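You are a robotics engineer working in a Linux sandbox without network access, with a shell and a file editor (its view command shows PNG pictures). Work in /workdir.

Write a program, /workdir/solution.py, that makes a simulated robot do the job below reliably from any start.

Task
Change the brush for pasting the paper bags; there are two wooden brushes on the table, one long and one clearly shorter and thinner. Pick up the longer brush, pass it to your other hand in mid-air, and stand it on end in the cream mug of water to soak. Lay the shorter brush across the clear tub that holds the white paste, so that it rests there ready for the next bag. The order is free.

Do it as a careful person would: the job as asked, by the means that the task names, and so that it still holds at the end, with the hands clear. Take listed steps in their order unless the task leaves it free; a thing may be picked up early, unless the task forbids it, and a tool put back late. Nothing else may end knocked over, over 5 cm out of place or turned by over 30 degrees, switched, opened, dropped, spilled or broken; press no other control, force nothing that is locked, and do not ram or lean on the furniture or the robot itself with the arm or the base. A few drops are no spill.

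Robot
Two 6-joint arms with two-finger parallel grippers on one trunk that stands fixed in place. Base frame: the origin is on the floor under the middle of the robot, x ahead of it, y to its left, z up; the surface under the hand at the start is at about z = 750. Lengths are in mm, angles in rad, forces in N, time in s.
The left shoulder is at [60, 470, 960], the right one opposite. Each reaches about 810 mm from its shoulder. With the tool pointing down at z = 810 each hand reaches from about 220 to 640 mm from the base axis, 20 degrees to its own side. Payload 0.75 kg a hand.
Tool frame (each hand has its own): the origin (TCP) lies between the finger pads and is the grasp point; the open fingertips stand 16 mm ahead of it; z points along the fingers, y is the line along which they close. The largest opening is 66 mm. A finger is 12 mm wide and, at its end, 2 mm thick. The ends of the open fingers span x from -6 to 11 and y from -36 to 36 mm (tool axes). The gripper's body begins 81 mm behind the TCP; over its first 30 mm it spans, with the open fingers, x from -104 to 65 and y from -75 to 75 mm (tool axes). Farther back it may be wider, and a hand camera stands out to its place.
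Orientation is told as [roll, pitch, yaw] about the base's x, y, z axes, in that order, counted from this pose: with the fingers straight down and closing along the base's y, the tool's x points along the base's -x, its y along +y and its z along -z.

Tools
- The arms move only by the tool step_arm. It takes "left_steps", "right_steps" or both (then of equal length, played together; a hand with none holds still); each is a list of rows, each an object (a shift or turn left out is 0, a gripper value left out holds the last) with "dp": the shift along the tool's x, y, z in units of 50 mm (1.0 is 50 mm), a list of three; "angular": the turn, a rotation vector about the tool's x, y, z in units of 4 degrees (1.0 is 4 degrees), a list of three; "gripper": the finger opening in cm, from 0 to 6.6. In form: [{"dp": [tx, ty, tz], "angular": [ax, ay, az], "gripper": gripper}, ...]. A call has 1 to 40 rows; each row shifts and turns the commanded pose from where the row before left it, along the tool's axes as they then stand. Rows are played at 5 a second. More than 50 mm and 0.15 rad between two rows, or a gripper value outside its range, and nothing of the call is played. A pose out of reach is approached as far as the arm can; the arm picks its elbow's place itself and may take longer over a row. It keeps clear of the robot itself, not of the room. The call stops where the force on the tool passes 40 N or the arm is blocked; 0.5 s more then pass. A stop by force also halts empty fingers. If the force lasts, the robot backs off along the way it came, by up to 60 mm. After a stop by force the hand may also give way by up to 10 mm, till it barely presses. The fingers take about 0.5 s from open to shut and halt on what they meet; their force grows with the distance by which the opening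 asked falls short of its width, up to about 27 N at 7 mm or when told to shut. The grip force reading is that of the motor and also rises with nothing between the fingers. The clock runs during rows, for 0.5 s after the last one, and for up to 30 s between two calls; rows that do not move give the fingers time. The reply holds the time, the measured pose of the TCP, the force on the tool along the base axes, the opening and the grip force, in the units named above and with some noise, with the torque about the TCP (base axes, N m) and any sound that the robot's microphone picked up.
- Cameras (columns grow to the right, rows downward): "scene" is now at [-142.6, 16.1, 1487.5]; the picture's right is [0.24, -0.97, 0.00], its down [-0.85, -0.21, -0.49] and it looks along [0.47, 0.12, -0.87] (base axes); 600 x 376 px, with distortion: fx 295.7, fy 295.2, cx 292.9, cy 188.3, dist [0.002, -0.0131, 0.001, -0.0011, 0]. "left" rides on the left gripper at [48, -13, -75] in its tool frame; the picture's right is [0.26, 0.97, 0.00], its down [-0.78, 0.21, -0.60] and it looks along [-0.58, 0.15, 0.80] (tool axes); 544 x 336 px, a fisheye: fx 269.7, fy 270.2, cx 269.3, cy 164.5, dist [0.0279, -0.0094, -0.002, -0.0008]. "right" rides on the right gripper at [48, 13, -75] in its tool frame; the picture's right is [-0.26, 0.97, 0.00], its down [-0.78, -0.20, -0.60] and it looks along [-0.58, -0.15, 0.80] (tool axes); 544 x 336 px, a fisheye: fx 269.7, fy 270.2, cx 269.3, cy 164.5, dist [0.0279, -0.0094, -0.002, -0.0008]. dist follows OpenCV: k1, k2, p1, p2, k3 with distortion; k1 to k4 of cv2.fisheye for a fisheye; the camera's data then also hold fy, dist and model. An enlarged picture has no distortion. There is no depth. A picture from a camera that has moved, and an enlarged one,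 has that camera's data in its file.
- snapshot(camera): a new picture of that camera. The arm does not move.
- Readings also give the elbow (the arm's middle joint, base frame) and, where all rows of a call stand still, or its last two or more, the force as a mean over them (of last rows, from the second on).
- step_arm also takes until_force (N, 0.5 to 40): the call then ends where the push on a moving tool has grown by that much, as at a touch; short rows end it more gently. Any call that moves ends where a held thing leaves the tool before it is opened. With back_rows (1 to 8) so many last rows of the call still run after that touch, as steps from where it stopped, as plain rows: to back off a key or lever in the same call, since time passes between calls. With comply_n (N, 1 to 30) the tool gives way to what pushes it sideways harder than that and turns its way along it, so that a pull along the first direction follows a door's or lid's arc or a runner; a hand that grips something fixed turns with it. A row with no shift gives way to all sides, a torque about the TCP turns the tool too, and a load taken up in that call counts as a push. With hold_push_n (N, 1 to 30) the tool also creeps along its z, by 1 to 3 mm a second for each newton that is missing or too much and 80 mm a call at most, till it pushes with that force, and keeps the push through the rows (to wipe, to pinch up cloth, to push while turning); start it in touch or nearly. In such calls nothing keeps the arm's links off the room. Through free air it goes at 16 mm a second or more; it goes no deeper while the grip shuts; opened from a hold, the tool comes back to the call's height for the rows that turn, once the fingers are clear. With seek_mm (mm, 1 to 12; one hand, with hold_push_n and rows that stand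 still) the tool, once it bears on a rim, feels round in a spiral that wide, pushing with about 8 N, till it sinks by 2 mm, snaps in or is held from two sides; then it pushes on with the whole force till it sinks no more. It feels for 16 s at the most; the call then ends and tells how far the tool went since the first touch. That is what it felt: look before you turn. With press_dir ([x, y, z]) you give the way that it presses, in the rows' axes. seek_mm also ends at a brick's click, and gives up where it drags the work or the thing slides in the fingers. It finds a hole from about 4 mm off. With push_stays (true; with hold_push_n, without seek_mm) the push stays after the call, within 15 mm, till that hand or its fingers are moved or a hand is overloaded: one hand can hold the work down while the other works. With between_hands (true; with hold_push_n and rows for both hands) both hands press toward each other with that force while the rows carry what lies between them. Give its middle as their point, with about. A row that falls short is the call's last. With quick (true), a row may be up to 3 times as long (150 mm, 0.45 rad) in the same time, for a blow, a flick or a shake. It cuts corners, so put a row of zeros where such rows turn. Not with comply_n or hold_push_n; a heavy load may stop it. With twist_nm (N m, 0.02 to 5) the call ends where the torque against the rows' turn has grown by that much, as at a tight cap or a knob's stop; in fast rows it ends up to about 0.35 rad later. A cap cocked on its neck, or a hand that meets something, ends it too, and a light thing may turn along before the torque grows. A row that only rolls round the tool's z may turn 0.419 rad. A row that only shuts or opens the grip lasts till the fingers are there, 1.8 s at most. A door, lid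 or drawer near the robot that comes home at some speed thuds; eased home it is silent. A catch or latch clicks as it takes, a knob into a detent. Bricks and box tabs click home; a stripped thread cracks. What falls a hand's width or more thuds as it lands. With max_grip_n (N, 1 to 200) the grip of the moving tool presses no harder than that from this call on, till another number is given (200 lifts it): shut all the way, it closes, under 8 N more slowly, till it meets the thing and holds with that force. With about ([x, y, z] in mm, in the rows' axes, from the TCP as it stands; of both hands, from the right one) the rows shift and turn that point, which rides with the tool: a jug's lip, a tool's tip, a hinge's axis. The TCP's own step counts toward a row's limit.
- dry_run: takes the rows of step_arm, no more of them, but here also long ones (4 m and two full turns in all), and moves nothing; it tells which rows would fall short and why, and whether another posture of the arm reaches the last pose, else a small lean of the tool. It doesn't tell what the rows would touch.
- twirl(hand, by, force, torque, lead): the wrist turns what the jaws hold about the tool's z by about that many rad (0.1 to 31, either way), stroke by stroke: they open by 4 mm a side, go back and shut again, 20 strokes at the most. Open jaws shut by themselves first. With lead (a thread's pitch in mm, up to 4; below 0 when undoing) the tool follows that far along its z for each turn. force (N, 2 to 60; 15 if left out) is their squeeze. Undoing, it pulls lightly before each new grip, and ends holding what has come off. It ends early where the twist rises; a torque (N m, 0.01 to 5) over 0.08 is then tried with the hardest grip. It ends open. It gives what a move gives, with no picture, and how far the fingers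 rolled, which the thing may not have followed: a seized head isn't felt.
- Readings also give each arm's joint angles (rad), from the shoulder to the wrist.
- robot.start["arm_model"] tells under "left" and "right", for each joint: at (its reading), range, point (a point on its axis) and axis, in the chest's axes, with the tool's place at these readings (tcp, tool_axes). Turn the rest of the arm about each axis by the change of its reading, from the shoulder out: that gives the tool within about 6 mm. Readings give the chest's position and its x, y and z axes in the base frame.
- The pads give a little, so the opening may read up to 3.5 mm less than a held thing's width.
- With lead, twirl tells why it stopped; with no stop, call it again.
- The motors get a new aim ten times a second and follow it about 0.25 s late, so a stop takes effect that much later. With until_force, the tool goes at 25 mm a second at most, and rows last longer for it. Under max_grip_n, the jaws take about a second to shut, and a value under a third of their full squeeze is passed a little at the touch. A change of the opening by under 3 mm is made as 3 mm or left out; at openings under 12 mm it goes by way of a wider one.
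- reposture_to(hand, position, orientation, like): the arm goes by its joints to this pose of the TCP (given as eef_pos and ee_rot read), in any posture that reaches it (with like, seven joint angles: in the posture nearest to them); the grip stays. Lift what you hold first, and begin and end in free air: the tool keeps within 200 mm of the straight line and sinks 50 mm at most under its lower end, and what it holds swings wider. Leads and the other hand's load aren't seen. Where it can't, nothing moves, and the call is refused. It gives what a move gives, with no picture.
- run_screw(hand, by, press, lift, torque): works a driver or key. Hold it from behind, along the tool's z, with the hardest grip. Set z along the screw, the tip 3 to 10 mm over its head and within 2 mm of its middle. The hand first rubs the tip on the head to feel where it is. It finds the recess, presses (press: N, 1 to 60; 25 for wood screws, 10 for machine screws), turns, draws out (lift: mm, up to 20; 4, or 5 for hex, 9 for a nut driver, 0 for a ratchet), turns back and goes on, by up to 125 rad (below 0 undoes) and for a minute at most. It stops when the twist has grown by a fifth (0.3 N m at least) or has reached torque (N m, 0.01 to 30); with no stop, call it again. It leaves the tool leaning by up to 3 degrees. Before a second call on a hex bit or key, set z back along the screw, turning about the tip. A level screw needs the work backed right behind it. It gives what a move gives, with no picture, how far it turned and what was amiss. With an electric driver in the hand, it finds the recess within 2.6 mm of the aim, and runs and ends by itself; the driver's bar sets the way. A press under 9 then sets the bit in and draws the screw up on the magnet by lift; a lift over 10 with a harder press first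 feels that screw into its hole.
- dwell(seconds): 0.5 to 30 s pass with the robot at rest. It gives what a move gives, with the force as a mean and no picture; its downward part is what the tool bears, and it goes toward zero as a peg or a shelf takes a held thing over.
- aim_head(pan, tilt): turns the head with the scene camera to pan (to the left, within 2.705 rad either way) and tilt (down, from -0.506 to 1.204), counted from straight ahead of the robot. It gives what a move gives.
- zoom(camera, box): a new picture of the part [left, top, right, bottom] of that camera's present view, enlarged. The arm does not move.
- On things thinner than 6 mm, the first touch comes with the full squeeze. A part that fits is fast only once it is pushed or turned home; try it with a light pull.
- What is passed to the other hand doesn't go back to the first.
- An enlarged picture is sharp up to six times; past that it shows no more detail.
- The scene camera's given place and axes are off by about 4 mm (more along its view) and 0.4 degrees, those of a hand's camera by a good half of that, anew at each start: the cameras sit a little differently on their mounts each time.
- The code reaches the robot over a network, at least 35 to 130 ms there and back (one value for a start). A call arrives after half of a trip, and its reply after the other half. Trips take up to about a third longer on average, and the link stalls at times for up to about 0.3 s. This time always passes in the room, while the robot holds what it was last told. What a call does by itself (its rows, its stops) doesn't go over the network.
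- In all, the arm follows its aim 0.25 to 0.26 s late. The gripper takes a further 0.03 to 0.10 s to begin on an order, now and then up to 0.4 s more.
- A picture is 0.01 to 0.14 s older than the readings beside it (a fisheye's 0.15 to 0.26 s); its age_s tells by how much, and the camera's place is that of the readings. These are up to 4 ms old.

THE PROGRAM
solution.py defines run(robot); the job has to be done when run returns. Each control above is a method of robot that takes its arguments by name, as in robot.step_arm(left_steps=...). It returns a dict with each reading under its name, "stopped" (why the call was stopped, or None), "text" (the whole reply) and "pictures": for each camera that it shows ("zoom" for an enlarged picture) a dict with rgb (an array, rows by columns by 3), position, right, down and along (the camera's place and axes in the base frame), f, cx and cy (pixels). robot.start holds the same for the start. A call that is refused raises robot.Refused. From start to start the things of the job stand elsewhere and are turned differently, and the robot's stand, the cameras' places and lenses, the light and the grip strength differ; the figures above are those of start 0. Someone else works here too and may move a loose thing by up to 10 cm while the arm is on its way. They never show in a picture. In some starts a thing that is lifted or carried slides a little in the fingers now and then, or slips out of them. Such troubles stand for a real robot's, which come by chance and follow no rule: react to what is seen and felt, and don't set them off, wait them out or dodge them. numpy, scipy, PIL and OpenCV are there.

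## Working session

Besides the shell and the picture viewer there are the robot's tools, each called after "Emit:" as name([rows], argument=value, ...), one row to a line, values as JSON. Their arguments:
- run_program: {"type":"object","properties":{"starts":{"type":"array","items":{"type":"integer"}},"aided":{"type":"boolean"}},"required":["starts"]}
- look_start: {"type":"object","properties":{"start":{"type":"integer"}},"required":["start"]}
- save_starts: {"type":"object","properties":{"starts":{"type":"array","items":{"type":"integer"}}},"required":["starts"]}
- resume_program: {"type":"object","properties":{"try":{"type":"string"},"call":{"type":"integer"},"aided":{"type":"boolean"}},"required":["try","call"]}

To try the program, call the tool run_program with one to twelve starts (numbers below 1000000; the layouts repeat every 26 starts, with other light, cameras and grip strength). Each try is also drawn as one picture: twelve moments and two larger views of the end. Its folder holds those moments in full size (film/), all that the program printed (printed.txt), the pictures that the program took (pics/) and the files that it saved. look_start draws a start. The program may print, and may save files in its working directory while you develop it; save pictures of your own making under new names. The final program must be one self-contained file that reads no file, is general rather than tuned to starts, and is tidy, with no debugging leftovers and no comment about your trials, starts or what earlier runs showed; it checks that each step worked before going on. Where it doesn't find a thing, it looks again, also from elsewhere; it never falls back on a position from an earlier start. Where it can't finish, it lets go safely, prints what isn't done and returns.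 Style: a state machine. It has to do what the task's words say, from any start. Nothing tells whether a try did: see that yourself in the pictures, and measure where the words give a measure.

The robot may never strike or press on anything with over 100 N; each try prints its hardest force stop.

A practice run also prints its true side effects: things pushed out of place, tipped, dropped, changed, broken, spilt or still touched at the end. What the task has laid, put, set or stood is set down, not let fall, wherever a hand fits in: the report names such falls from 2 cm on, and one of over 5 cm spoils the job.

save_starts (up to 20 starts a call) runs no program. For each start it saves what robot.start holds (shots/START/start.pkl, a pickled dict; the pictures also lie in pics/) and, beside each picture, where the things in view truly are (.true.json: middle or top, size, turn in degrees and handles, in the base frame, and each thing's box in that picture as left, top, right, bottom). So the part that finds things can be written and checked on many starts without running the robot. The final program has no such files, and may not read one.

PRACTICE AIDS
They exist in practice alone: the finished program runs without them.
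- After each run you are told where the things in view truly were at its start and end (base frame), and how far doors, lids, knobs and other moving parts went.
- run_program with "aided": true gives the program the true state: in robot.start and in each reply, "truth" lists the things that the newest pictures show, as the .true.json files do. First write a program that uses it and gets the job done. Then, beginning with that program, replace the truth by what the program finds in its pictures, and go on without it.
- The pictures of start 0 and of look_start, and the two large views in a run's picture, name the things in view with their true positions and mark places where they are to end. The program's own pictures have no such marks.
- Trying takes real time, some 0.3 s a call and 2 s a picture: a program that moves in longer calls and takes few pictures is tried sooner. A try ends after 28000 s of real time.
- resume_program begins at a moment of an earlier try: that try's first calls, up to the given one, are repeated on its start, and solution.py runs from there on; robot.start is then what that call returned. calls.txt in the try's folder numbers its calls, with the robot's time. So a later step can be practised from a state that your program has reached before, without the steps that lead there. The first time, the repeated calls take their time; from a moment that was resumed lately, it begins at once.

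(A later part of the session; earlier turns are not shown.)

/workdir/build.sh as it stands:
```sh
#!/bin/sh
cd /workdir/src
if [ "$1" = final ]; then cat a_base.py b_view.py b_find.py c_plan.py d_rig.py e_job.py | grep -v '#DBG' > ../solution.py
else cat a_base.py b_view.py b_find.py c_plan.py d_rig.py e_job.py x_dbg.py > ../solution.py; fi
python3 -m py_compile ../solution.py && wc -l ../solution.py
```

View /workdir/dev/ends059.png

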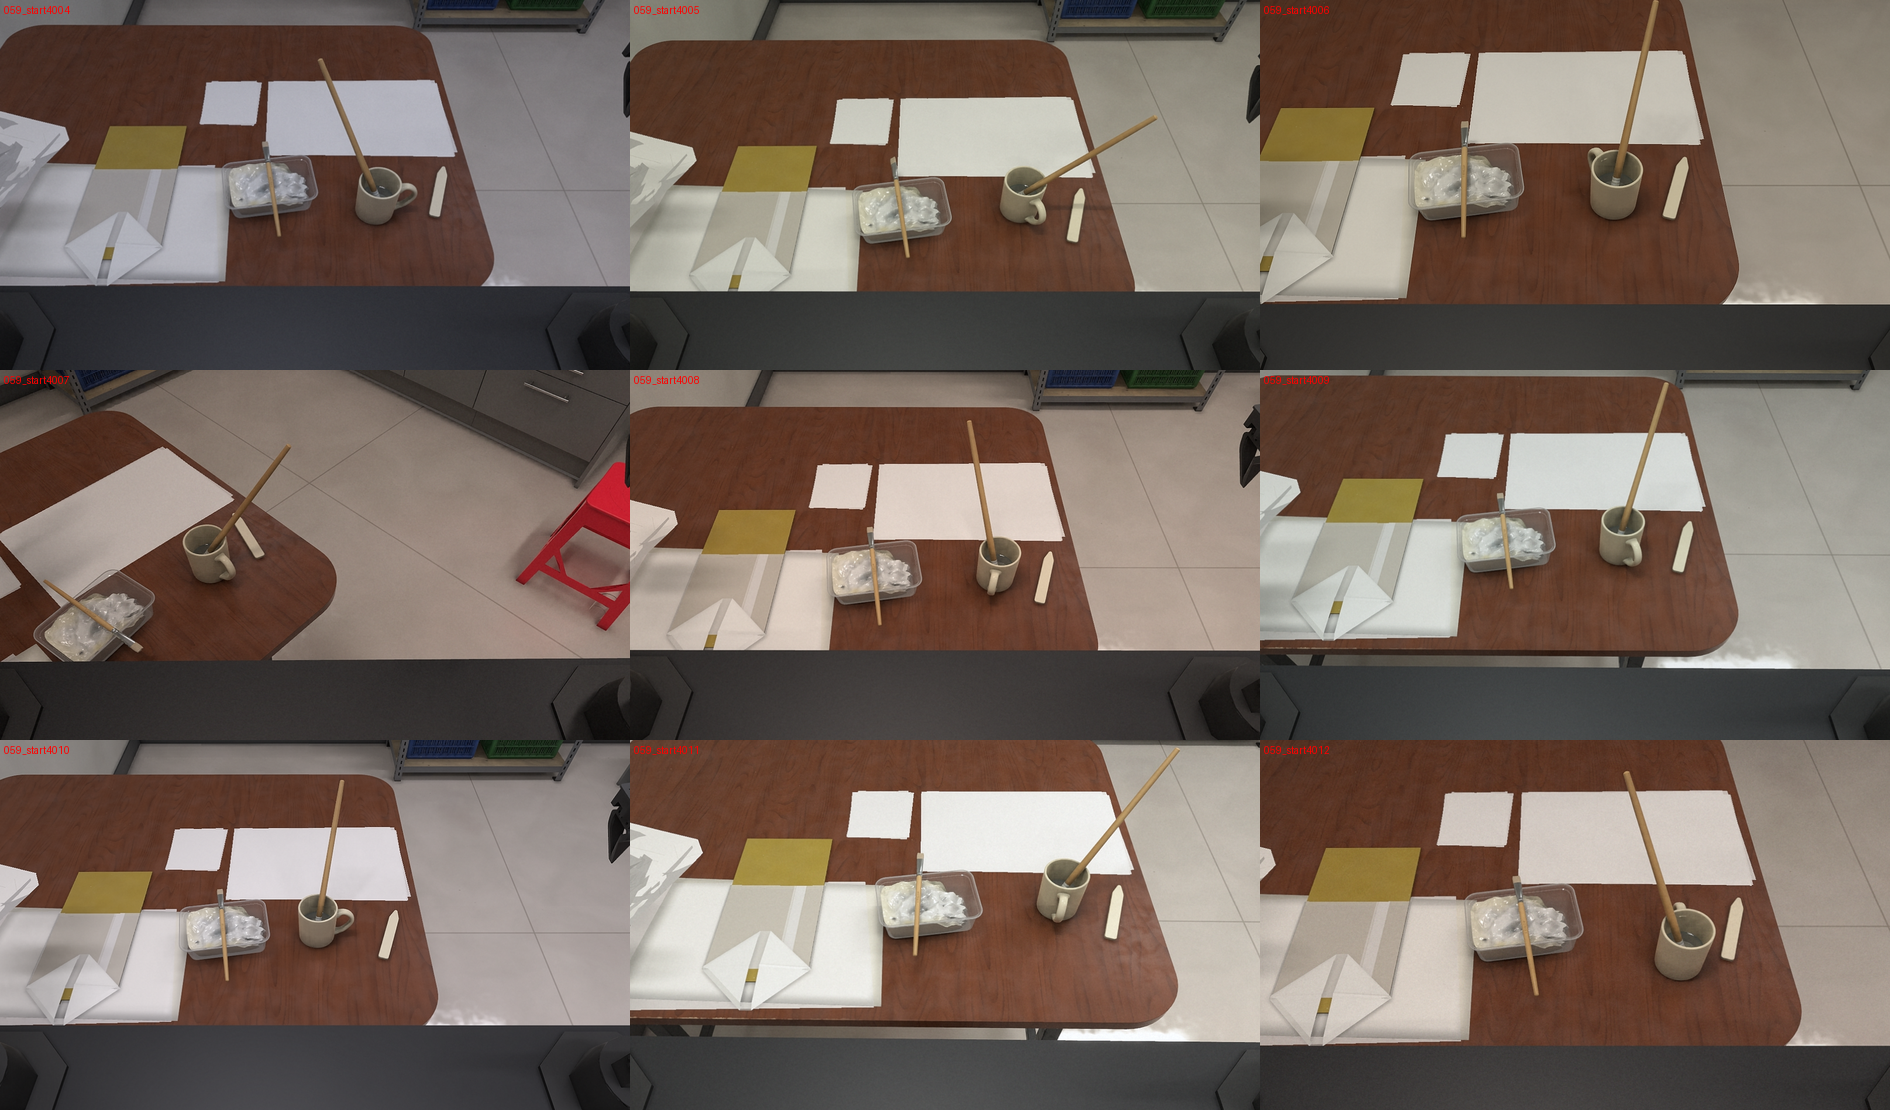

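Emit:
run_program(starts=[4013,4014,4015,4016,4017,4018,4019,4020,4021])

```text
start 4013: the program ran to its end; ended at 186 s after 116 calls; force stops 0; side effects: none; picture: runs/060_start4013/film.png
truly, at the start (base frame, mm): paste brush middle [408.0, -178.0, 811.0], turned 19.0 degrees; mug middle [258.0, -360.0, 797.0], turned -135.0 degrees; narrow brush middle [257.0, -181.0, 755.0], turned 50.0 degrees; paste tub middle [419.0, -188.0, 778.0], turned -126.0 degrees; bone folder middle [179.0, -446.0, 753.0], turned -63.0 degrees; spare blank middle [456.0, -509.0, 752.0], its own corners [[516.0, -268.0, 752.0], [213.0, -559.0, 752.0], [397.0, -750.0, 752.0], [700.0, -460.0, 752.0]], 100% lying open; spare blank middle [458.0, -506.0, 751.0], its own corners [[516.0, -264.0, 751.0], [215.0, -557.0, 751.0], [400.0, -747.0, 751.0], [701.0, -454.0, 751.0]], 100% lying open; spare blank middle [458.0, -508.0, 750.0], its own corners [[519.0, -267.0, 750.0], [215.0, -557.0, 750.0], [398.0, -749.0, 751.0], [702.0, -459.0, 750.0]], 100% lying open; spare blank middle [464.0, -503.0, 751.0], its own corners [[516.0, -261.0, 751.0], [222.0, -561.0, 751.0], [412.0, -746.0, 751.0], [706.0, -446.0, 751.0]], 100% lying open; spare blank middle [458.0, -514.0, 750.0], its own corners [[506.0, -271.0, 750.0], [217.0, -575.0, 750.0], [409.0, -758.0, 750.0], [699.0, -453.0, 750.0]], 100% lying open; spare blank middle [468.0, -507.0, 751.0], its own corners [[518.0, -264.0, 751.0], [226.0, -566.0, 751.0], [417.0, -750.0, 751.0], [709.0, -448.0, 751.0]], 100% lying open; starch paste middle [425.0, -175.0, 769.0]
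truly, at the end (base frame, mm): paste brush middle [320.0, -387.0, 900.0], turned 146.0 degrees; mug middle [258.0, -360.0, 797.0], turned -135.0 degrees; narrow brush middle [414.0, -179.0, 810.0], turned -37.0 degrees; paste tub middle [419.0, -187.0, 778.0], turned -126.0 degrees; spare blank middle [456.0, -509.0, 752.0], its own corners [[516.0, -268.0, 752.0], [213.0, -559.0, 752.0], [397.0, -750.0, 752.0], [700.0, -460.0, 752.0]], 100% lying open; spare blank middle [458.0, -506.0, 751.0], its own corners [[516.0, -264.0, 751.0], [215.0, -557.0, 751.0], [400.0, -747.0, 751.0], [701.0, -454.0, 751.0]], 100% lying open; spare blank middle [458.0, -508.0, 750.0], its own corners [[519.0, -267.0, 750.0], [215.0, -557.0, 750.0], [398.0, -749.0, 751.0], [702.0, -459.0, 750.0]], 100% lying open; spare blank middle [458.0, -514.0, 750.0], its own corners [[506.0, -271.0, 750.0], [217.0, -575.0, 750.0], [409.0, -758.0, 750.0], [699.0, -453.0, 750.0]], 100% lying open; spare blank middle [464.0, -503.0, 751.0], its own corners [[516.0, -261.0, 751.0], [222.0, -561.0, 751.0], [412.0, -746.0, 751.0], [706.0, -446.0, 751.0]], 100% lying open; spare blank middle [468.0, -507.0, 751.0], its own corners [[518.0, -264.0, 751.0], [226.0, -566.0, 751.0], [417.0, -750.0, 751.0], [709.0, -448.0, 751.0]], 100% lying open; bone folder middle [179.0, -446.0, 753.0], turned -63.0 degrees; starch paste middle [425.0, -177.0, 769.0]
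pick_long: no hand can take the long brush as it lies
Done.

start 4014: the program ran to its end; ended at 151 s after 93 calls; force stops 0; side effects: none; picture: runs/060_start4014/film.png
truly, at the start (base frame, mm): paste brush middle [464.0, 113.0, 811.0], turned 64.0 degrees; mug middle [457.0, -120.0, 797.0], turned 88.0 degrees; narrow brush middle [335.0, -11.0, 755.0], turned -100.0 degrees; paste tub middle [479.0, 114.0, 778.0], turned -81.0 degrees; bone folder middle [492.0, -239.0, 753.0], turned -18.0 degrees; starch paste middle [474.0, 127.0, 769.0]
truly, at the end (base frame, mm): paste brush middle [520.0, -137.0, 898.0], turned 179.0 degrees; mug middle [457.0, -120.0, 797.0], turned 88.0 degrees; narrow brush middle [461.0, 110.0, 810.0], turned 19.0 degrees; paste tub middle [479.0, 114.0, 778.0], turned -81.0 degrees; paper sheet under the former middle [416.0, 442.0, 751.0], its own corners [[263.0, 668.0, 750.0], [274.0, 199.0, 751.0], [569.0, 239.0, 751.0], [558.0, 660.0, 750.0]], 100% lying open; half-made paper bag middle [418.0, 408.0, 754.0]; card mat middle [425.0, 412.0, 750.0], its own corners [[288.0, 641.0, 750.0], [276.0, 188.0, 750.0], [559.0, 201.0, 750.0], [575.0, 618.0, 750.0]], 100% lying open; cardboard former middle [503.0, 409.0, 753.0], turned -90.0 degrees; bone folder middle [492.0, -239.0, 753.0], turned -18.0 degrees
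Done.

start 4015: the program ran to its end; ended at 158 s after 99 calls; force stops 0; side effects: none; picture: runs/060_start4015/film.png
truly, at the start (base frame, mm): paste brush middle [414.0, 163.0, 811.0], turned 64.0 degrees; mug middle [463.0, -100.0, 797.0], turned 177.0 degrees; narrow brush middle [234.0, 76.0, 755.0], turned 100.0 degrees; paste tub middle [429.0, 163.0, 778.0], turned -81.0 degrees; starch paste middle [424.0, 177.0, 769.0]; half-made paper bag middle [368.0, 458.0, 754.0]; bone folder middle [442.0, -189.0, 753.0], turned -18.0 degrees; card mat middle [375.0, 462.0, 750.0], its own corners [[238.0, 691.0, 750.0], [226.0, 238.0, 750.0], [509.0, 251.0, 750.0], [525.0, 668.0, 750.0]], 100% lying open; paper sheet under the former middle [366.0, 492.0, 751.0], its own corners [[213.0, 718.0, 750.0], [224.0, 249.0, 751.0], [519.0, 289.0, 751.0], [508.0, 710.0, 750.0]], 100% lying open; cardboard former middle [453.0, 459.0, 753.0], turned -90.0 degrees
truly, at the end (base frame, mm): paste brush middle [531.0, -143.0, 902.0], turned 140.0 degrees; mug middle [463.0, -100.0, 797.0], turned 177.0 degrees; narrow brush middle [414.0, 159.0, 810.0], turned 6.0 degrees; paste tub middle [429.0, 164.0, 778.0], turned -81.0 degrees; half-made paper bag middle [368.0, 458.0, 754.0]; paper sheet under the former middle [366.0, 492.0, 751.0], its own corners [[213.0, 718.0, 750.0], [224.0, 249.0, 751.0], [519.0, 289.0, 751.0], [508.0, 710.0, 750.0]], 100% lying open; card mat middle [375.0, 462.0, 750.0], its own corners [[238.0, 691.0, 750.0], [226.0, 238.0, 750.0], [509.0, 251.0, 750.0], [525.0, 668.0, 750.0]], 100% lying open; cardboard former middle [453.0, 459.0, 753.0], turned -90.0 degrees; starch paste middle [424.0, 176.0,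 769.0]; bone folder middle [442.0, -189.0, 753.0], turned -18.0 degrees
Done.

start 4016: the program ran to its end; ended at 149 s after 92 calls; force stops 0; side effects: none; picture: runs/060_start4016/film.png
truly, at the start (base frame, mm): paste brush middle [414.0, 63.0, 811.0], turned 64.0 degrees; mug middle [448.0, -184.0, 797.0], turned 87.0 degrees; narrow brush middle [221.0, -20.0, 755.0], turned -92.0 degrees; paste tub middle [429.0, 64.0, 778.0], turned -81.0 degrees; starch paste middle [424.0, 77.0, 769.0]; half-made paper bag middle [368.0, 358.0, 754.0]; card mat middle [375.0, 362.0, 750.0], its own corners [[238.0, 591.0, 750.0], [226.0, 138.0, 750.0], [509.0, 151.0, 750.0], [525.0, 568.0, 750.0]], 100% lying open; cardboard former middle [453.0, 359.0, 753.0], turned -90.0 degrees; paper sheet under the former middle [366.0, 392.0, 751.0], its own corners [[213.0, 618.0, 750.0], [224.0, 149.0, 751.0], [519.0, 189.0, 751.0], [508.0, 610.0, 750.0]], 100% lying open; bone folder middle [442.0, -289.0, 753.0], turned -18.0 degrees
truly, at the end (base frame, mm): paste brush middle [509.0, -216.0, 899.0], turned 165.0 degrees; mug middle [448.0, -184.0, 797.0], turned 87.0 degrees; narrow brush middle [414.0, 58.0, 810.0], turned 9.0 degrees; paste tub middle [429.0, 64.0, 778.0], turned -81.0 degrees; paper sheet under the former middle [366.0, 392.0, 751.0], its own corners [[213.0, 618.0, 750.0], [224.0, 149.0, 751.0], [519.0, 189.0, 751.0], [508.0, 610.0, 750.0]], 100% lying open; half-made paper bag middle [368.0, 358.0, 754.0]; card mat middle [375.0, 362.0, 750.0], its own corners [[238.0, 591.0, 750.0], [226.0, 138.0, 750.0], [509.0, 151.0, 750.0], [525.0, 568.0, 750.0]], 100% lying open; cardboard former middle [453.0, 359.0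, 753.0], turned -90.0 degrees; bone folder middle [442.0, -289.0, 753.0], turned -18.0 degrees; paper bag middle [475.0, 711.0, 752.0]; paper bag middle [500.0, 750.0, 782.0]; paper bag middle [478.0, 758.0, 775.0]; paper bag middle [479.0, 753.0, 771.0]; paper bag middle [492.0, 755.0, 778.0]; paper bag middle [478.0, 750.0, 768.0]; paper bag middle [473.0, 749.0, 764.0]
Done.

start 4017: the program ran to its end; ended at 161 s after 100 calls; force stops 0; side effects: none; picture: runs/060_start4017/film.png
truly, at the start (base frame, mm): paste brush middle [514.0, 163.0, 811.0], turned 64.0 degrees; mug middle [525.0, -75.0, 797.0], turned -75.0 degrees; narrow brush middle [357.0, 111.0, 755.0], turned 110.0 degrees; paste tub middle [529.0, 164.0, 778.0], turned -81.0 degrees; bone folder middle [542.0, -189.0, 753.0], turned -18.0 degrees; starch paste middle [524.0, 177.0, 769.0]; half-made paper bag middle [468.0, 458.0, 754.0]; card mat middle [475.0, 462.0, 750.0], its own corners [[338.0, 691.0, 750.0], [326.0, 238.0, 750.0], [609.0, 251.0, 750.0], [625.0, 668.0, 750.0]], 100% lying open; paper sheet under the former middle [466.0, 492.0, 751.0], its own corners [[313.0, 718.0, 750.0], [324.0, 249.0, 751.0], [619.0, 289.0, 751.0], [608.0, 710.0, 750.0]], 100% lying open
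truly, at the end (base frame, mm): paste brush middle [553.0, -115.0, 903.0], turned 119.0 degrees; mug middle [525.0, -75.0, 797.0], turned -75.0 degrees; narrow brush middle [518.0, 156.0, 810.0], turned 16.0 degrees; paste tub middle [529.0, 164.0, 778.0], turned -81.0 degrees; half-made paper bag middle [468.0, 458.0, 754.0]; paper sheet under the former middle [466.0, 492.0, 751.0], its own corners [[313.0, 718.0, 750.0], [324.0, 249.0, 751.0], [619.0, 289.0, 751.0], [608.0, 710.0, 750.0]], 100% lying open; card mat middle [475.0, 462.0, 750.0], its own corners [[338.0, 691.0, 750.0], [326.0, 238.0, 750.0], [609.0, 251.0, 750.0], [625.0, 668.0, 750.0]], 100% lying open; cardboard former middle [553.0, 459.0, 753.0], turned -90.0 degrees
Done.

start 4018: the program ran to its end; ended at 156 s after 97 calls; force stops 0; side effects: none; picture: runs/060_start4018/film.png
truly, at the start (base frame, mm): paste brush middle [414.0, 163.0, 811.0], turned 64.0 degrees; mug middle [384.0, -75.0, 797.0], turned -109.0 degrees; narrow brush middle [243.0, 78.0, 755.0], turned -94.0 degrees; paste tub middle [429.0, 163.0, 778.0], turned -81.0 degrees; starch paste middle [424.0, 177.0, 769.0]; half-made paper bag middle [368.0, 458.0, 754.0]; cardboard former middle [453.0, 459.0, 753.0], turned -90.0 degrees; card mat middle [375.0, 462.0, 750.0], its own corners [[238.0, 691.0, 750.0], [226.0, 238.0, 750.0], [509.0, 251.0, 750.0], [525.0, 668.0, 750.0]], 100% lying open; paper sheet under the former middle [366.0, 492.0, 751.0], its own corners [[213.0, 718.0, 750.0], [224.0, 249.0, 751.0], [519.0, 289.0, 751.0], [508.0, 710.0, 750.0]], 100% lying open; bone folder middle [442.0, -189.0, 753.0], turned -18.0 degrees; small paper sheet middle [732.0, 272.0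, 751.0], its own corners [[655.0, 341.0, 751.0], [648.0, 212.0, 751.0], [808.0, 203.0, 751.0], [815.0, 333.0, 751.0]], 100% lying open; small paper sheet middle [733.0, 274.0, 751.0], its own corners [[653.0, 338.0, 751.0], [654.0, 208.0, 751.0], [814.0, 210.0, 751.0], [813.0, 340.0, 751.0]], 100% lying open
truly, at the end (base frame, mm): paste brush middle [450.0, -81.0, 898.0], turned 161.0 degrees; mug middle [384.0, -75.0, 797.0], turned -109.0 degrees; narrow brush middle [419.0, 163.0, 810.0], turned 8.0 degrees; paste tub middle [429.0, 164.0, 778.0], turned -81.0 degrees; half-made paper bag middle [368.0, 458.0, 754.0]; paper sheet under the former middle [366.0, 492.0, 751.0], its own corners [[213.0, 718.0, 750.0], [224.0, 249.0, 751.0], [519.0, 289.0, 751.0], [508.0, 710.0, 750.0]], 100% lying open; card mat middle [375.0, 462.0, 750.0], its own corners [[238.0, 691.0, 750.0], [226.0, 238.0, 750.0], [509.0, 251.0, 750.0], [525.0, 668.0, 750.0]], 100% lying open; cardboard former middle [453.0, 459.0, 753.0], turned -90.0 degrees; starch paste middle [426.0, 175.0, 769.0]
Done.

start 4019: the program ran to its end; ended at 172 s after 98 calls; force stops 0; side effects: none; picture: runs/060_start4019/film.png
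truly, at the start (base frame, mm): paste brush middle [464.0, 13.0, 811.0], turned 64.0 degrees; mug middle [508.0, -247.0, 797.0], turned 179.0 degrees; narrow brush middle [374.0, -139.0, 755.0], turned -86.0 degrees; paste tub middle [479.0, 13.0, 778.0], turned -81.0 degrees; starch paste middle [474.0, 27.0, 769.0]; bone folder middle [492.0, -339.0, 753.0], turned -18.0 degrees; half-made paper bag middle [418.0, 308.0, 754.0]; card mat middle [425.0, 312.0, 750.0], its own corners [[288.0, 541.0, 750.0], [276.0, 88.0, 750.0], [559.0, 101.0, 750.0], [575.0, 518.0, 750.0]], 100% lying open; paper sheet under the former middle [416.0, 342.0, 751.0], its own corners [[263.0, 568.0, 750.0], [274.0, 99.0, 751.0], [569.0, 139.0, 751.0], [558.0, 560.0, 750.0]], 100% lying open; cardboard former middle [503.0, 309.0, 753.0], turned -90.0 degrees
truly, at the end (base frame, mm): paste brush middle [488.0, -301.0, 902.0], turned 59.0 degrees; mug middle [508.0, -247.0, 797.0], turned 179.0 degrees; narrow brush middle [488.0, -5.0, 810.0], turned -171.0 degrees; paste tub middle [479.0, 13.0, 778.0], turned -81.0 degrees; paper sheet under the former middle [416.0, 342.0, 751.0], its own corners [[263.0, 568.0, 750.0], [274.0, 99.0, 751.0], [569.0, 139.0, 751.0], [558.0, 560.0, 750.0]], 100% lying open; half-made paper bag middle [418.0, 308.0, 754.0]; card mat middle [425.0, 312.0, 750.0], its own corners [[288.0, 541.0, 750.0], [276.0, 88.0, 750.0], [559.0, 101.0, 750.0], [575.0, 518.0, 750.0]], 100% lying open; bone folder middle [492.0, -339.0, 753.0], turned -18.0 degrees; cardboard former middle [503.0, 309.0, 753.0], turned -90.0 degrees; paper bag middle [525.0, 661.0, 752.0]; paper bag middle [550.0, 700.0, 782.0]; paper bag middle [528.0, 708.0, 775.0]; paper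 bag middle [529.0, 703.0, 771.0]; paper bag middle [528.0, 700.0, 768.0]; paper bag middle [523.0, 699.0, 764.0]; paper bag middle [542.0, 705.0, 778.0]
Done.

start 4020: the program ran to its end; ended at 159 s after 91 calls; force stops 0; side effects: none; picture: runs/060_start4020/film.png
truly, at the start (base frame, mm): paste brush middle [414.0, 63.0, 811.0], turned 64.0 degrees; mug middle [463.0, -185.0, 797.0], turned 163.0 degrees; narrow brush middle [260.0, -83.0, 755.0], turned 72.0 degrees; paste tub middle [429.0, 64.0, 778.0], turned -81.0 degrees; bone folder middle [442.0, -289.0, 753.0], turned -18.0 degrees; starch paste middle [424.0, 77.0, 769.0]; half-made paper bag middle [368.0, 358.0, 754.0]; card mat middle [375.0, 362.0, 750.0], its own corners [[238.0, 591.0, 750.0], [226.0, 138.0, 750.0], [509.0, 151.0, 750.0], [525.0, 568.0, 750.0]], 100% lying open; paper sheet under the former middle [366.0, 392.0, 751.0], its own corners [[213.0, 618.0, 750.0], [224.0, 149.0, 751.0], [519.0, 189.0, 751.0], [508.0, 610.0, 750.0]], 100% lying open
truly, at the end (base frame, mm): paste brush middle [522.0, -240.0, 902.0], turned 130.0 degrees; mug middle [463.0, -185.0, 797.0], turned 163.0 degrees; narrow brush middle [431.0, 62.0, 810.0], turned -168.0 degrees; paste tub middle [429.0, 64.0, 778.0], turned -81.0 degrees; paper sheet under the former middle [366.0, 392.0, 751.0], its own corners [[213.0, 618.0, 750.0], [224.0, 149.0, 751.0], [519.0, 189.0, 751.0], [508.0, 610.0, 750.0]], 100% lying open; half-made paper bag middle [368.0, 358.0, 754.0]; card mat middle [375.0, 362.0, 750.0], its own corners [[238.0, 591.0, 750.0], [226.0, 138.0, 750.0], [509.0, 151.0, 750.0], [525.0, 568.0, 750.0]], 100% lying open; cardboard former middle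 [453.0, 359.0, 753.0], turned -90.0 degrees; bone folder middle [442.0, -289.0, 753.0], turned -18.0 degrees; paper bag middle [475.0, 711.0, 752.0]; paper bag middle [500.0, 750.0, 782.0]; paper bag middle [478.0, 758.0, 775.0]; paper bag middle [479.0, 753.0, 771.0]; paper bag middle [492.0, 755.0, 778.0]; paper bag middle [478.0, 750.0, 768.0]; paper bag middle [473.0, 749.0, 764.0]
Done.

start 4021: the program ran to its end; ended at 149 s after 88 calls; force stops 0; side effects: none; picture: runs/060_start4021/film.png
truly, at the start (base frame, mm): paste brush middle [514.0, 163.0, 811.0], turned 64.0 degrees; mug middle [538.0, -67.0, 797.0], turned 159.0 degrees; narrow brush middle [377.0, 66.0, 755.0], turned -103.0 degrees; paste tub middle [529.0, 164.0, 778.0], turned -81.0 degrees; bone folder middle [542.0, -189.0, 753.0], turned -18.0 degrees; starch paste middle [524.0, 177.0, 769.0]
truly, at the end (base frame, mm): paste brush middle [603.0, -118.0, 900.0], turned 138.0 degrees; mug middle [538.0, -67.0, 797.0], turned 159.0 degrees; narrow brush middle [515.0, 158.0, 810.0], turned 19.0 degrees; paste tub middle [529.0, 164.0, 778.0], turned -81.0 degrees; half-made paper bag middle [468.0, 458.0, 754.0]; paper sheet under the former middle [466.0, 492.0, 751.0], its own corners [[313.0, 718.0, 750.0], [324.0, 249.0, 751.0], [619.0, 289.0, 751.0], [608.0, 710.0, 750.0]], 100% lying open; card mat middle [475.0, 462.0, 750.0], its own corners [[338.0, 691.0, 750.0], [326.0, 238.0, 750.0], [609.0, 251.0, 750.0], [625.0, 668.0, 750.0]], 100% lying open; cardboard former middle [553.0, 459.0, 753.0], turned -90.0 degrees
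Done.
```

```bash
cd /workdir && head -30 runs/060_start4013/calls.txt | tr '\n' ';'; ./build.sh
```

```text
1 1.8 s step_arm;2 3.4 s step_arm;3 4.5 s aim_head;4 4.5 s zoom;5 4.6 s zoom;6 4.6 s zoom;7 4.7 s zoom;8 8.5 s step_arm;9 13.7 s step_arm;10 15.2 s step_arm;11 15.3 s snapshot;12 16.9 s step_arm;13 18.3 s step_arm;14 19.6 s step_arm;15 19.8 s snapshot;16 21.6 s step_arm;17 23.1 s step_arm;18 23.2 s snapshot;19 24.6 s step_arm;20 26.1 s step_arm;21 26.2 s snapshot;22 28.0 s step_arm;23 29.6 s step_arm;24 29.6 s snapshot;25 32.2 s step_arm;26 38.1 s step_arm;27 39.2 s aim_head;28 39.2 s zoom;29 39.3 s zoom;30 39.3 s zoom;1693 ../solution.py
```

Emit:
run_program(starts=[4013], aided=true)

```text
start 4013: the program ran to its end; ended at 197 s after 128 calls; force stops 0; side effects: none; picture: runs/061_start4013/film.png
truly, at the start (base frame, mm): paste brush middle [408.0, -178.0, 811.0], turned 19.0 degrees; mug middle [258.0, -360.0, 797.0], turned -135.0 degrees; narrow brush middle [257.0, -181.0, 755.0], turned 50.0 degrees; paste tub middle [419.0, -188.0, 778.0], turned -126.0 degrees; bone folder middle [179.0, -446.0, 753.0], turned -63.0 degrees; spare blank middle [456.0, -509.0, 752.0], its own corners [[516.0, -268.0, 752.0], [213.0, -559.0, 752.0], [397.0, -750.0, 752.0], [700.0, -460.0, 752.0]], 100% lying open; spare blank middle [458.0, -506.0, 751.0], its own corners [[516.0, -264.0, 751.0], [215.0, -557.0, 751.0], [400.0, -747.0, 751.0], [701.0, -454.0, 751.0]], 100% lying open; spare blank middle [458.0, -508.0, 750.0], its own corners [[519.0, -267.0, 750.0], [215.0, -557.0, 750.0], [398.0, -749.0, 751.0], [702.0, -459.0, 750.0]], 100% lying open; spare blank middle [464.0, -503.0, 751.0], its own corners [[516.0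, -261.0, 751.0], [222.0, -561.0, 751.0], [412.0, -746.0, 751.0], [706.0, -446.0, 751.0]], 100% lying open; spare blank middle [458.0, -514.0, 750.0], its own corners [[506.0, -271.0, 750.0], [217.0, -575.0, 750.0], [409.0, -758.0, 750.0], [699.0, -453.0, 750.0]], 100% lying open; spare blank middle [468.0, -507.0, 751.0], its own corners [[518.0, -264.0, 751.0], [226.0, -566.0, 751.0], [417.0, -750.0, 751.0], [709.0, -448.0, 751.0]], 100% lying open; starch paste middle [425.0, -175.0, 769.0]
truly, at the end (base frame, mm): paste brush middle [334.0, -357.0, 898.0], turned 171.0 degrees; mug middle [258.0, -360.0, 797.0], turned -135.0 degrees; narrow brush middle [420.0, -182.0, 810.0], turned -37.0 degrees; paste tub middle [419.0, -187.0, 778.0], turned -126.0 degrees; spare blank middle [456.0, -509.0, 752.0], its own corners [[516.0, -268.0, 752.0], [213.0, -559.0, 752.0], [397.0, -750.0, 752.0], [700.0, -460.0, 752.0]], 100% lying open; spare blank middle [458.0, -506.0, 751.0], its own corners [[516.0, -264.0, 751.0], [215.0, -557.0, 751.0], [400.0, -747.0, 751.0], [701.0, -454.0, 751.0]], 100% lying open; spare blank middle [458.0, -508.0, 750.0], its own corners [[519.0, -267.0, 750.0], [215.0, -557.0, 750.0], [398.0, -749.0, 751.0], [702.0, -459.0, 750.0]], 100% lying open; spare blank middle [458.0, -514.0, 750.0], its own corners [[506.0, -271.0, 750.0], [217.0, -575.0, 750.0], [409.0, -758.0, 750.0], [699.0, -453.0, 750.0]], 100% lying open; spare blank middle [464.0, -503.0, 751.0], its own corners [[516.0, -261.0, 751.0], [222.0, -561.0, 751.0], [412.0, -746.0, 751.0], [706.0, -446.0, 751.0]], 100% lying open; spare blank middle [468.0, -507.0, 751.0], its own corners [[518.0, -264.0, 751.0], [226.0, -566.0, 751.0], [417.0, -750.0, 751.0], [709.0, -448.0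, 751.0]], 100% lying open; bone folder middle [179.0, -446.0, 753.0], turned -63.0 degrees; starch paste middle [425.0, -175.0, 769.0]
pick_long: the left arm did not get where it was sent
Done.
```

```bash
cd /workdir && ./build.sh final; md5sum solution.py; awk '/STATE pass_on/{exit} {print}' runs/061_start4013/dbg.txt | grep -v "NOW\|pic#" | cut -c1-180
```

```text
1599 ../solution.py
bba25324a4ae4d8c217cc4ebc2ac64ed  solution.py
STATE survey t0 cpu1
      t2 r n6 p[ 336.5 -468.1 1081.1] q[  0 -15 102   0  93   0] F[-11   1  -7] w66.0 g0.0 
      t3 l n5 p[ 340.5  470.5 1077.4] q[  0 -14 102   0  93   0] F[14  0  9] w66.0 g0.1 
  PASTE ([425.0, -175.0, 769.0], 794.0)
    mug share 0.90 ring 1.00
    tub score 0.84 paste 1.00 7192
    standing score 0.00 towards 102 veer 0 lean 34
    handle 0 long brush n97 whole[1 1] tufts[0.4 0. ] misfit 38.4 bias -0.02 mid[ 355.5 -195.5  811. ] yaw-161.6 el0.0
    handle 0 long brush n97 whole[1 1] tufts[0.  0.4] misfit 12.9 bias -0.17 mid[ 413.4 -176.3  811. ] yaw18.4 el0.0
    handle 1 narrow brush n39 whole[1 0] tufts[1.  0.1] misfit 36.2 bias 0.32 mid[ 220.3 -230.4  755. ] yaw-130.0 el0.0
    handle 1 narrow brush n39 whole[0 1] tufts[0.1 1. ] misfit 9.4 bias -0.21 mid[ 260.8 -182.1  755. ] yaw50.0 el0.0
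  mug [ 276.2 -344.9  845. ] 2 TRUE [258.0, -360.0, 797.0] yaw-135.0 foot750.0
  tub [ 424.  -183.5  806. ] 54 TRUE [419.0, -188.0, 778.0] yaw-126.0 foot750.0
  long mid[ 413.4 -176.3  811. ] yaw18.4 el0.0 TRUE [408.0, -178.0, 811.0] yaw19.0 el1 foot805.0
  narrow mid[ 260.8 -182.1  755. ] yaw50.0 el0.0 TRUE [257.0, -181.0, 755.0] yaw50.0 el1 foot749.0
STATE pick_long t3 cpu2
  plan left cost 11.1+0.0 s 45 z [ 0.  -0.9 -0.5]
      t8 l n2 p[ 339.8  470.2 1077.1] q[  0 -15 102   0  93   0] F[10  0  3] w38.0 g0.2 
      t14 l n23 p[ 295.2 -140.4  845.8] q[ -62   45   82 -101   23   18] F[-5 14  7] w38.0 g0.0 
      t15 l n5 p[ 294.4 -163.8  837.5] q[-63  50  75 -99  22  14] F[-6 17  7] w38.0 g0.1 
    measure n86 whole[0 0] misfit 15.8 bias 0.04 d [ 1.3  8.7 -5.1] a [-3.7 -1.8]
  standoff 65.0 error [  1.5 -10.4  -6.9] moved [ 1.2  0.4 10.1]
      t17 l n5 p[ 294.2 -162.6  835.1] q[-63  50  75 -98  22   9] F[  6 -14  -8] w38.0 g0.1 
      t18 l n4 p[ 293.5 -161.7  843.3] q[-63  49  76 -96  22   7] F[  9 -18 -10] w38.0 g0.1 
      t20 l n4 p[ 293.5 -162.   848.8] q[-63  48  76 -96  22   7] F[  7 -16 -10] w38.0 g0.1 
    measure n85 whole[0 0] misfit 16.8 bias -0.24 d [1.2 2.1 8.6] a [ 0.4 -6.1]
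  standoff 65.0 error [-4.2 -4.   8. ] moved [ 5.4 -7.   7.5]
      t22 l n7 p[ 302.9 -203.2  854. ] q[-64  56  61 -83  22  -7] F[-8 19  7] w38.0 g0.0 
      t23 l n5 p[ 298.2 -203.8  829.9] q[-65  58  60 -82  21  -9] F[-8 18  9] w38.0 g0.0 
    measure n56 whole[0 0] misfit 21.8 bias -0.10 d [ -2.8  -2.5 -11.9] a [-0.4  6.6]
  standoff 28.0 error [  2.1   3.2 -11.8] moved [ 1.4  3.5 11.1]
      t25 l n4 p[ 291.6 -191.4  808.5] q[-65  58  64 -88  21  -2] F[  9 -21 -12] w38.0 g1.0 
      t26 l n5 p[ 294.5 -191.9  832.5] q[-65  55  65 -87  21  -3] F[  7 -15 -12] w38.0 g0.0 
    measure n67 whole[0 0] misfit 23.9 bias -0.17 d [  0.3  -5.4 -10.2] a [6.3 9.1]
  standoff 28.0 error [-0.   4.  -9.4] moved [-0.4 13.9 11.6]
      t28 l n6 p[ 294.1 -182.7  834. ] q[-64  53  69 -95  21  11] F[  6 -18 -11] w38.0 g0.0 
    measure n81 whole[0 0] misfit 19.8 bias -0.10 d [ 1.9 -0.3 -0.8] a [-0.3  1. ]
  standoff 28.0 error [ 0.6  1.1 -1.4] moved [-0.6 14.7 11.6]
      t30 l n5 p[ 296.6 -205.3  846. ] q[-65  56  61 -85  21   0] F[-9 18  9] w38.0 g0.1 
      t32 l n5 p[ 293.8 -206.1  820.6] q[-65  59  59 -83  21  -1] F[-8 18  9] w38.0 g0.1 
    measure n9 whole[0 0] misfit 61.5 bias -0.54 d [  1.  -40.2  27. ] a [-25.2 -19.1]
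  TROUBLE replan mid[ 380.5 -124.9  743.4] yaw41.3 el-14.3
      t34 l n10 p[ 290.4 -134.9  836.1] q[ -62   46   84 -104   24   23] F[  8 -18 -10] w38.0 g0.0 
STATE pick_long t34 cpu4
  plan left cost 8.7+2.2 s 75 z [ 0.  -0.7 -0.7]
      t36 l n2 p[ 290.4 -134.6  836.4] q[ -62   46   84 -104   24   23] F[  7 -16  -9] w38.0 g0.1 
      t38 l n8 p[ 304.4 -118.2  823.2] q[-62  45  78 -53  23 -59] F[-2  2 -8] w38.0 g0.2 
      t40 l n5 p[ 313.2 -138.7  842.9] q[-62  46  73 -51  23 -62] F[-8 18  5] w38.0 g0.0 
      t42 l n5 p[ 309.  -136.   817.7] q[-63  49  73 -49  22 -63] F[-10  18   5] w38.0 g0.1 
    measure n96 whole[0 0] misfit 10.0 bias 0.13 d [ 1.9 -2.8 -2. ] a [ -0.5 -12.8]
  standoff 65.0 error [-1.8  4.9 -1.2] moved [-0.9  3.8 -0.6]
      t43 l n6 p[ 310.8 -158.7  788.9] q[-63  56  64 -47  22 -67] F[-10  20   6] w38.0 g0.0 
    measure n60 whole[0 0] misfit 3.9 bias 0.02 d [ 0.3 -0.3 -0.2] a [ 0.3 -2.8]
  standoff 28.0 error [ 1.7  1.6 -0.8] moved [-1.2  4.  -0.6]
      t45 l n5 p[ 313.3 -179.8  778.9] q[-64  61  56 -42  24 -73] F[-10  24  13] w37.8 g0.1 
      t46 l n4 p[ 312.9 -181.3  778.9] q[-64  62  55 -42  24 -73] F[-2 12 15] w37.6 g0.0 
      t48 l n4 p[ 312.8 -181.2  778.5] q[-64  62  55 -42  24 -73] F[ 0  9 16] w36.9 g0.1 
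      t49 l n4 p[ 312.7 -181.   778.4] q[-64  62  55 -43  24 -72] F[ 13 -14  14] w36.5 g0.2 
    measure n49 whole[0 0] misfit 3.2 bias -0.02 d [-0.9 -0.6 -0.8] a [ 0.1 -0.1]
  standoff 0 error [-2.3  8.9  3. ] moved [-1.9  4.6 -0.2]
      t51 l n4 p[ 312.5 -180.9  777.9] q[-64  62  55 -42  24 -73] F[ 9 -8 16] w35.8 g0.0 
      t52 l n4 p[ 312.3 -180.6  777.6] q[-64  62  55 -42  24 -73] F[ 10 -13  16] w35.1 g0.0 
      t53 l n4 p[ 311.7 -180.2  777.6] q[-64  61  56 -42  23 -72] F[ 20 -30  14] w34.5 g0.0 
      t55 l n4 p[ 311.4 -179.7  777.4] q[-64  61  56 -42  23 -72] F[ 11 -14  19] w34.1 g0.1 
    measure n49 whole[0 0] misfit 5.5 bias -0.03 d [-0.9 -0.3  0.1] a [ 0.  -0.2]
  standoff 0 error [-2.2  7.1  3.4] moved [-2.   4.7 -0.5]
      t56 l n2 p[ 304.5 -175.8  770.3] q[-65  61  57 -42  25 -72] F[ 2  4 24] w8.7 g33.1 
      t59 l n11 p[ 282.2 -134.5  778.6] q[-65  53  68 -38  29 -76] F[ 10 -20 -11] w8.8 g33.1 
  TROUBLE the left arm did not get where it was sent
STATE recover t59 cpu6
      t61 l n8 p[ 303.9 -118.1  827. ] q[-62  45  79 -54  23 -58] F[ 11 -19  -9] w8.8 g33.1 
STATE survey t61 cpu6
      t67 l n29 p[ 340.7  474.1 1077.8] q[  3 -15 103  -3  92   3] F[13  0  4] w8.8 g32.9 
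    mug share 0.89 ring 1.00
    tub score 0.88 paste 1.00 5759
  mug [ 276.2 -344.8  845. ] 2 TRUE [258.0, -360.0, 797.0] yaw-135.0 foot750.0
  tub [ 424.  -183.5  806. ] 54 TRUE [419.0, -187.0, 778.0] yaw-126.0 foot750.0
  long None TRUE [429.0, 477.0, 1105.0] yaw0.0 el27 foot1024.0
  narrow mid[ 260.8 -182.1  755. ] yaw50.0 el0.0 TRUE [241.0, -162.0, 755.0] yaw50.0 el1 foot748.0
```

```bash
cd /workdir && awk '/STATE pass_on/{exit} {print}' runs/061_start4013/dbg.txt | grep -E "^      t|NOW" | sed -e 's/ q\[.*//' -e 's/e tub.*//' | paste -sd' ' | sed 's/      t/\nt/g' | cut -c1-130 | sed -n 4,34p; for r in runs/0[3-6]*_start*; do n=${r##*start}; if [ $((n % 26)) = 9 ] && [ -f $r/dbg.txt ]; then echo $r $(grep -m1 "  plan " $r/dbg.txt) $(grep -c TROUBLE $r/dbg.txt); fi; done
```

```text
t8 l n2 p[ 339.8  470.2 1077.1] 
t14 l n23 p[ 295.2 -140.4  845.8]         NOW brush [ 408 -178  811] 19.0 [805.0, 818.0]  
t15 l n5 p[ 294.4 -163.8  837.5]         NOW brush [ 408 -178  811] 19.0 [805.0, 818.0]  
t17 l n5 p[ 294.2 -162.6  835.1]         NOW brush [ 408 -178  811] 19.0 [805.0, 818.0]  
t18 l n4 p[ 293.5 -161.7  843.3]         NOW brush [ 408 -178  811] 19.0 [805.0, 818.0]  
t20 l n4 p[ 293.5 -162.   848.8]         NOW brush [ 408 -178  811] 19.0 [805.0, 818.0]  
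t22 l n7 p[ 302.9 -203.2  854. ]         NOW brush [ 408 -178  811] 19.0 [805.0, 818.0]  
t23 l n5 p[ 298.2 -203.8  829.9]         NOW brush [ 408 -178  811] 19.0 [805.0, 818.0]  
t25 l n4 p[ 291.6 -191.4  808.5]         NOW brush [ 412 -193  811] 7.0 [805.0, 818.0]  
t26 l n5 p[ 294.5 -191.9  832.5]         NOW brush [ 412 -193  811] 7.0 [804.0, 818.0]  
t28 l n6 p[ 294.1 -182.7  834. ]         NOW brush [ 412 -193  811] 7.0 [804.0, 818.0]  
t30 l n5 p[ 296.6 -205.3  846. ]         NOW brush [ 411 -191  812] 9.0 [804.0, 819.0]  
t32 l n5 p[ 293.8 -206.1  820.6]         NOW brush [ 363 -119  756] 48.0 [745.0, 767.0]  
t34 l n10 p[ 290.4 -134.9  836.1]         NOW brush [ 363 -118  756] 48.0 [745.0, 767.0]  
t36 l n2 p[ 290.4 -134.6  836.4]         NOW brush [ 363 -118  756] 48.0 [745.0, 767.0]  
t38 l n8 p[ 304.4 -118.2  823.2]         NOW brush [ 363 -118  756] 48.0 [745.0, 767.0]  
t40 l n5 p[ 313.2 -138.7  842.9]         NOW brush [ 363 -118  756] 48.0 [745.0, 767.0]  
t42 l n5 p[ 309.  -136.   817.7]         NOW brush [ 363 -118  756] 48.0 [745.0, 767.0]  
t43 l n6 p[ 310.8 -158.7  788.9]         NOW brush [ 363 -118  756] 48.0 [745.0, 767.0]  
t45 l n5 p[ 313.3 -179.8  778.9]         NOW brush [ 363 -118  756] 48.0 [745.0, 767.0]  
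t46 l n4 p[ 312.9 -181.3  778.9]         NOW brush [ 363 -118  756] 48.0 [745.0, 767.0]  
t48 l n4 p[ 312.8 -181.2  778.5]         NOW brush [ 363 -118  756] 48.0 [745.0, 767.0]  
t49 l n4 p[ 312.7 -181.   778.4]         NOW brush [ 363 -118  756] 48.0 [745.0, 767.0]  
t51 l n4 p[ 312.5 -180.9  777.9]         NOW brush [ 363 -118  756] 48.0 [745.0, 767.0]  
t52 l n4 p[ 312.3 -180.6  777.6]         NOW brush [ 363 -118  756] 48.0 [745.0, 767.0]  
t53 l n4 p[ 311.7 -180.2  777.6]         NOW brush [ 363 -118  756] 48.0 [745.0, 767.0]  
t55 l n4 p[ 311.4 -179.7  777.4]         NOW brush [ 363 -118  756] 48.0 [745.0, 767.0]  
t56 l n2 p[ 304.5 -175.8  770.3]         NOW brush [ 363 -119  756] 47.0 [744.0, 767.0]  
t59 l n11 p[ 282.2 -134.5  778.6]         NOW brush [345 -80 763] 43.0 [751.0, 775.0]  
t61 l n8 p[ 303.9 -118.1  827. ] 
t67 l n29 p[ 340.7  474.1 1077.8]
runs/031_start165 plan left cost 12.0+0.0 s 35 z [ 0. -0.9 -0.4] 0
runs/037_start217 plan left cost 10.6+0.0 s 45 z [ 0. -0.9 -0.5] 0
runs/041_start1023 plan left cost 10.6+0.0 s 45 z [ 0. -0.9 -0.5] 2
runs/044_start1023 plan left cost 10.9+0.0 s 45 z [ 0. -0.9 -0.5] 2
runs/048_start2011 plan left cost 12.5+0.0 s 25 z [ 0. -0.9 -0.4] 0
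runs/055_start217 plan left cost 10.7+0.0 s 45 z [ 0. -0.9 -0.5] 0
runs/056_start2011 plan left cost 12.3+0.0 s 35 z [ 0. -0.9 -0.4] 0
runs/056_start217 plan left cost 10.7+0.0 s 45 z [ 0. -0.9 -0.5] 0
runs/061_start4013 plan left cost 11.1+0.0 s 45 z [ 0. -0.9 -0.5] 2
```

```bash
cd /workdir && grep -n "def awkwardness" -B22 -A22 src/a_base.py; for r in runs/0[3-6]*_start*; do [ -f $r/dbg.txt ] && echo $(( ${r##*start} % 26 )) $(grep -m1 "  plan " $r/dbg.txt); done | sort -n | awk '!s[$1]++'
```

```text
274-
275-
276-def clearances(balls, obstacles):
277-    return np.stack([np.min(obstacle(balls[..., :3]) - balls[..., 3], axis=-1)
278-                     for obstacle in obstacles], axis=-1)
279-
280-
281-def crowding(balls, obstacles, wanted=20.0):
282-    """A cost that grows as the balls come near an obstacle, and is infinite within one."""
283-    room = clearances(balls, obstacles)
284-    cost = np.sum(np.clip(1 - room / wanted, 0, None) ** 2, axis=-1)
285-    return np.where(room.min(-1) < 0, np.inf, 3 * cost)
286-
287-
288-def screened(balls, eye, rays, distances, margin):
289-    """For each ray from the eye, whether one of the balls is in its way within the distance."""
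290-    offsets = balls[..., None, :3] - eye
291-    miss = np.linalg.norm(np.cross(offsets, rays[..., None, :, :]), axis=-1)
292-    nearer = np.linalg.norm(offsets, axis=-1) < distances[..., None, :]
293-    return np.any((miss < balls[..., None, 3] + margin) & nearer, axis=-2)
294-
295-
296:def awkwardness(hand, poses, tool, obstacles, wanted=20.0):
297-    """The cost of each of a stack of poses; tool holds the same balls for all, or a set for each."""
298-    joints = solve_joints(hand, poses)
299-    cost = strain(joints)
300-    free = np.isfinite(cost)
301-    balls = arm_balls(hand, joints[free], tool if tool.ndim == 2 else tool[free])
302-    cost[free] += crowding(balls, obstacles, wanted)
303-    return cost
304-
0 plan right cost 1.0+0.1 s 45 z [ 0. 0. -1.]
1 plan left cost 1.2+0.0 s 45 z [ 0.2 -0.1 -1. ]
2 plan left cost 1.0+0.0 s 45 z [ 0. 0. -1.]
3 plan left cost 1.1+0.6 s 45 z [-0.1 -0. -1. ]
4 plan left cost 1.0+0.0 s 45 z [ 0. 0. -1.]
5 plan left cost 1.2+0.0 s 45 z [ 0.2 -0.1 -1. ]
6 plan left cost 1.0+0.0 s 45 z [ 0. 0. -1.]
7 plan left cost 2.8+0.0 s 45 z [ 0.3 -0.5 -0.8]
8 plan left cost 1.4+0.0 s 45 z [ 0.3 -0.2 -0.9]
9 plan left cost 10.6+0.0 s 45 z [ 0. -0.9 -0.5]
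10 plan left cost 1.2+0.0 s 45 z [ 0.2 -0.1 -1. ]
11 plan left cost 1.0+0.0 s 45 z [ 0. 0. -1.]
12 plan left cost 1.4+0.0 s 45 z [ 0.3 -0.1 -0.9]
13 plan left cost 1.2+0.0 s 45 z [ 0.2 -0.1 -1. ]
14 plan left cost 1.0+0.0 s 45 z [ 0. 0. -1.]
15 plan left cost 2.9+0.0 s 45 z [ 0.3 -0.5 -0.8]
16 plan left cost 1.3+0.0 s 45 z [ 0.2 -0.1 -1. ]
17 plan left cost 1.2+0.0 s 45 z [ 0.2 -0.1 -1. ]
18 plan left cost 1.2+0.0 s 45 z [ 0.2 -0.1 -1. ]
19
20 plan left cost 1.0+0.0 s 45 z [ 0. 0. -1.]
21
22 plan left cost 1.4+0.0 s 45 z [ 0.3 -0.2 -0.9]
23 plan left cost 1.4+0.0 s 45 z [ 0.2 -0.1 -1. ]
24 plan left cost 2.2+0.2 s 45 z [ 0.5 -0.2 -0.8]
25 plan left cost 1.0+0.0 s 45 z [ 0. 0. -1.]
```

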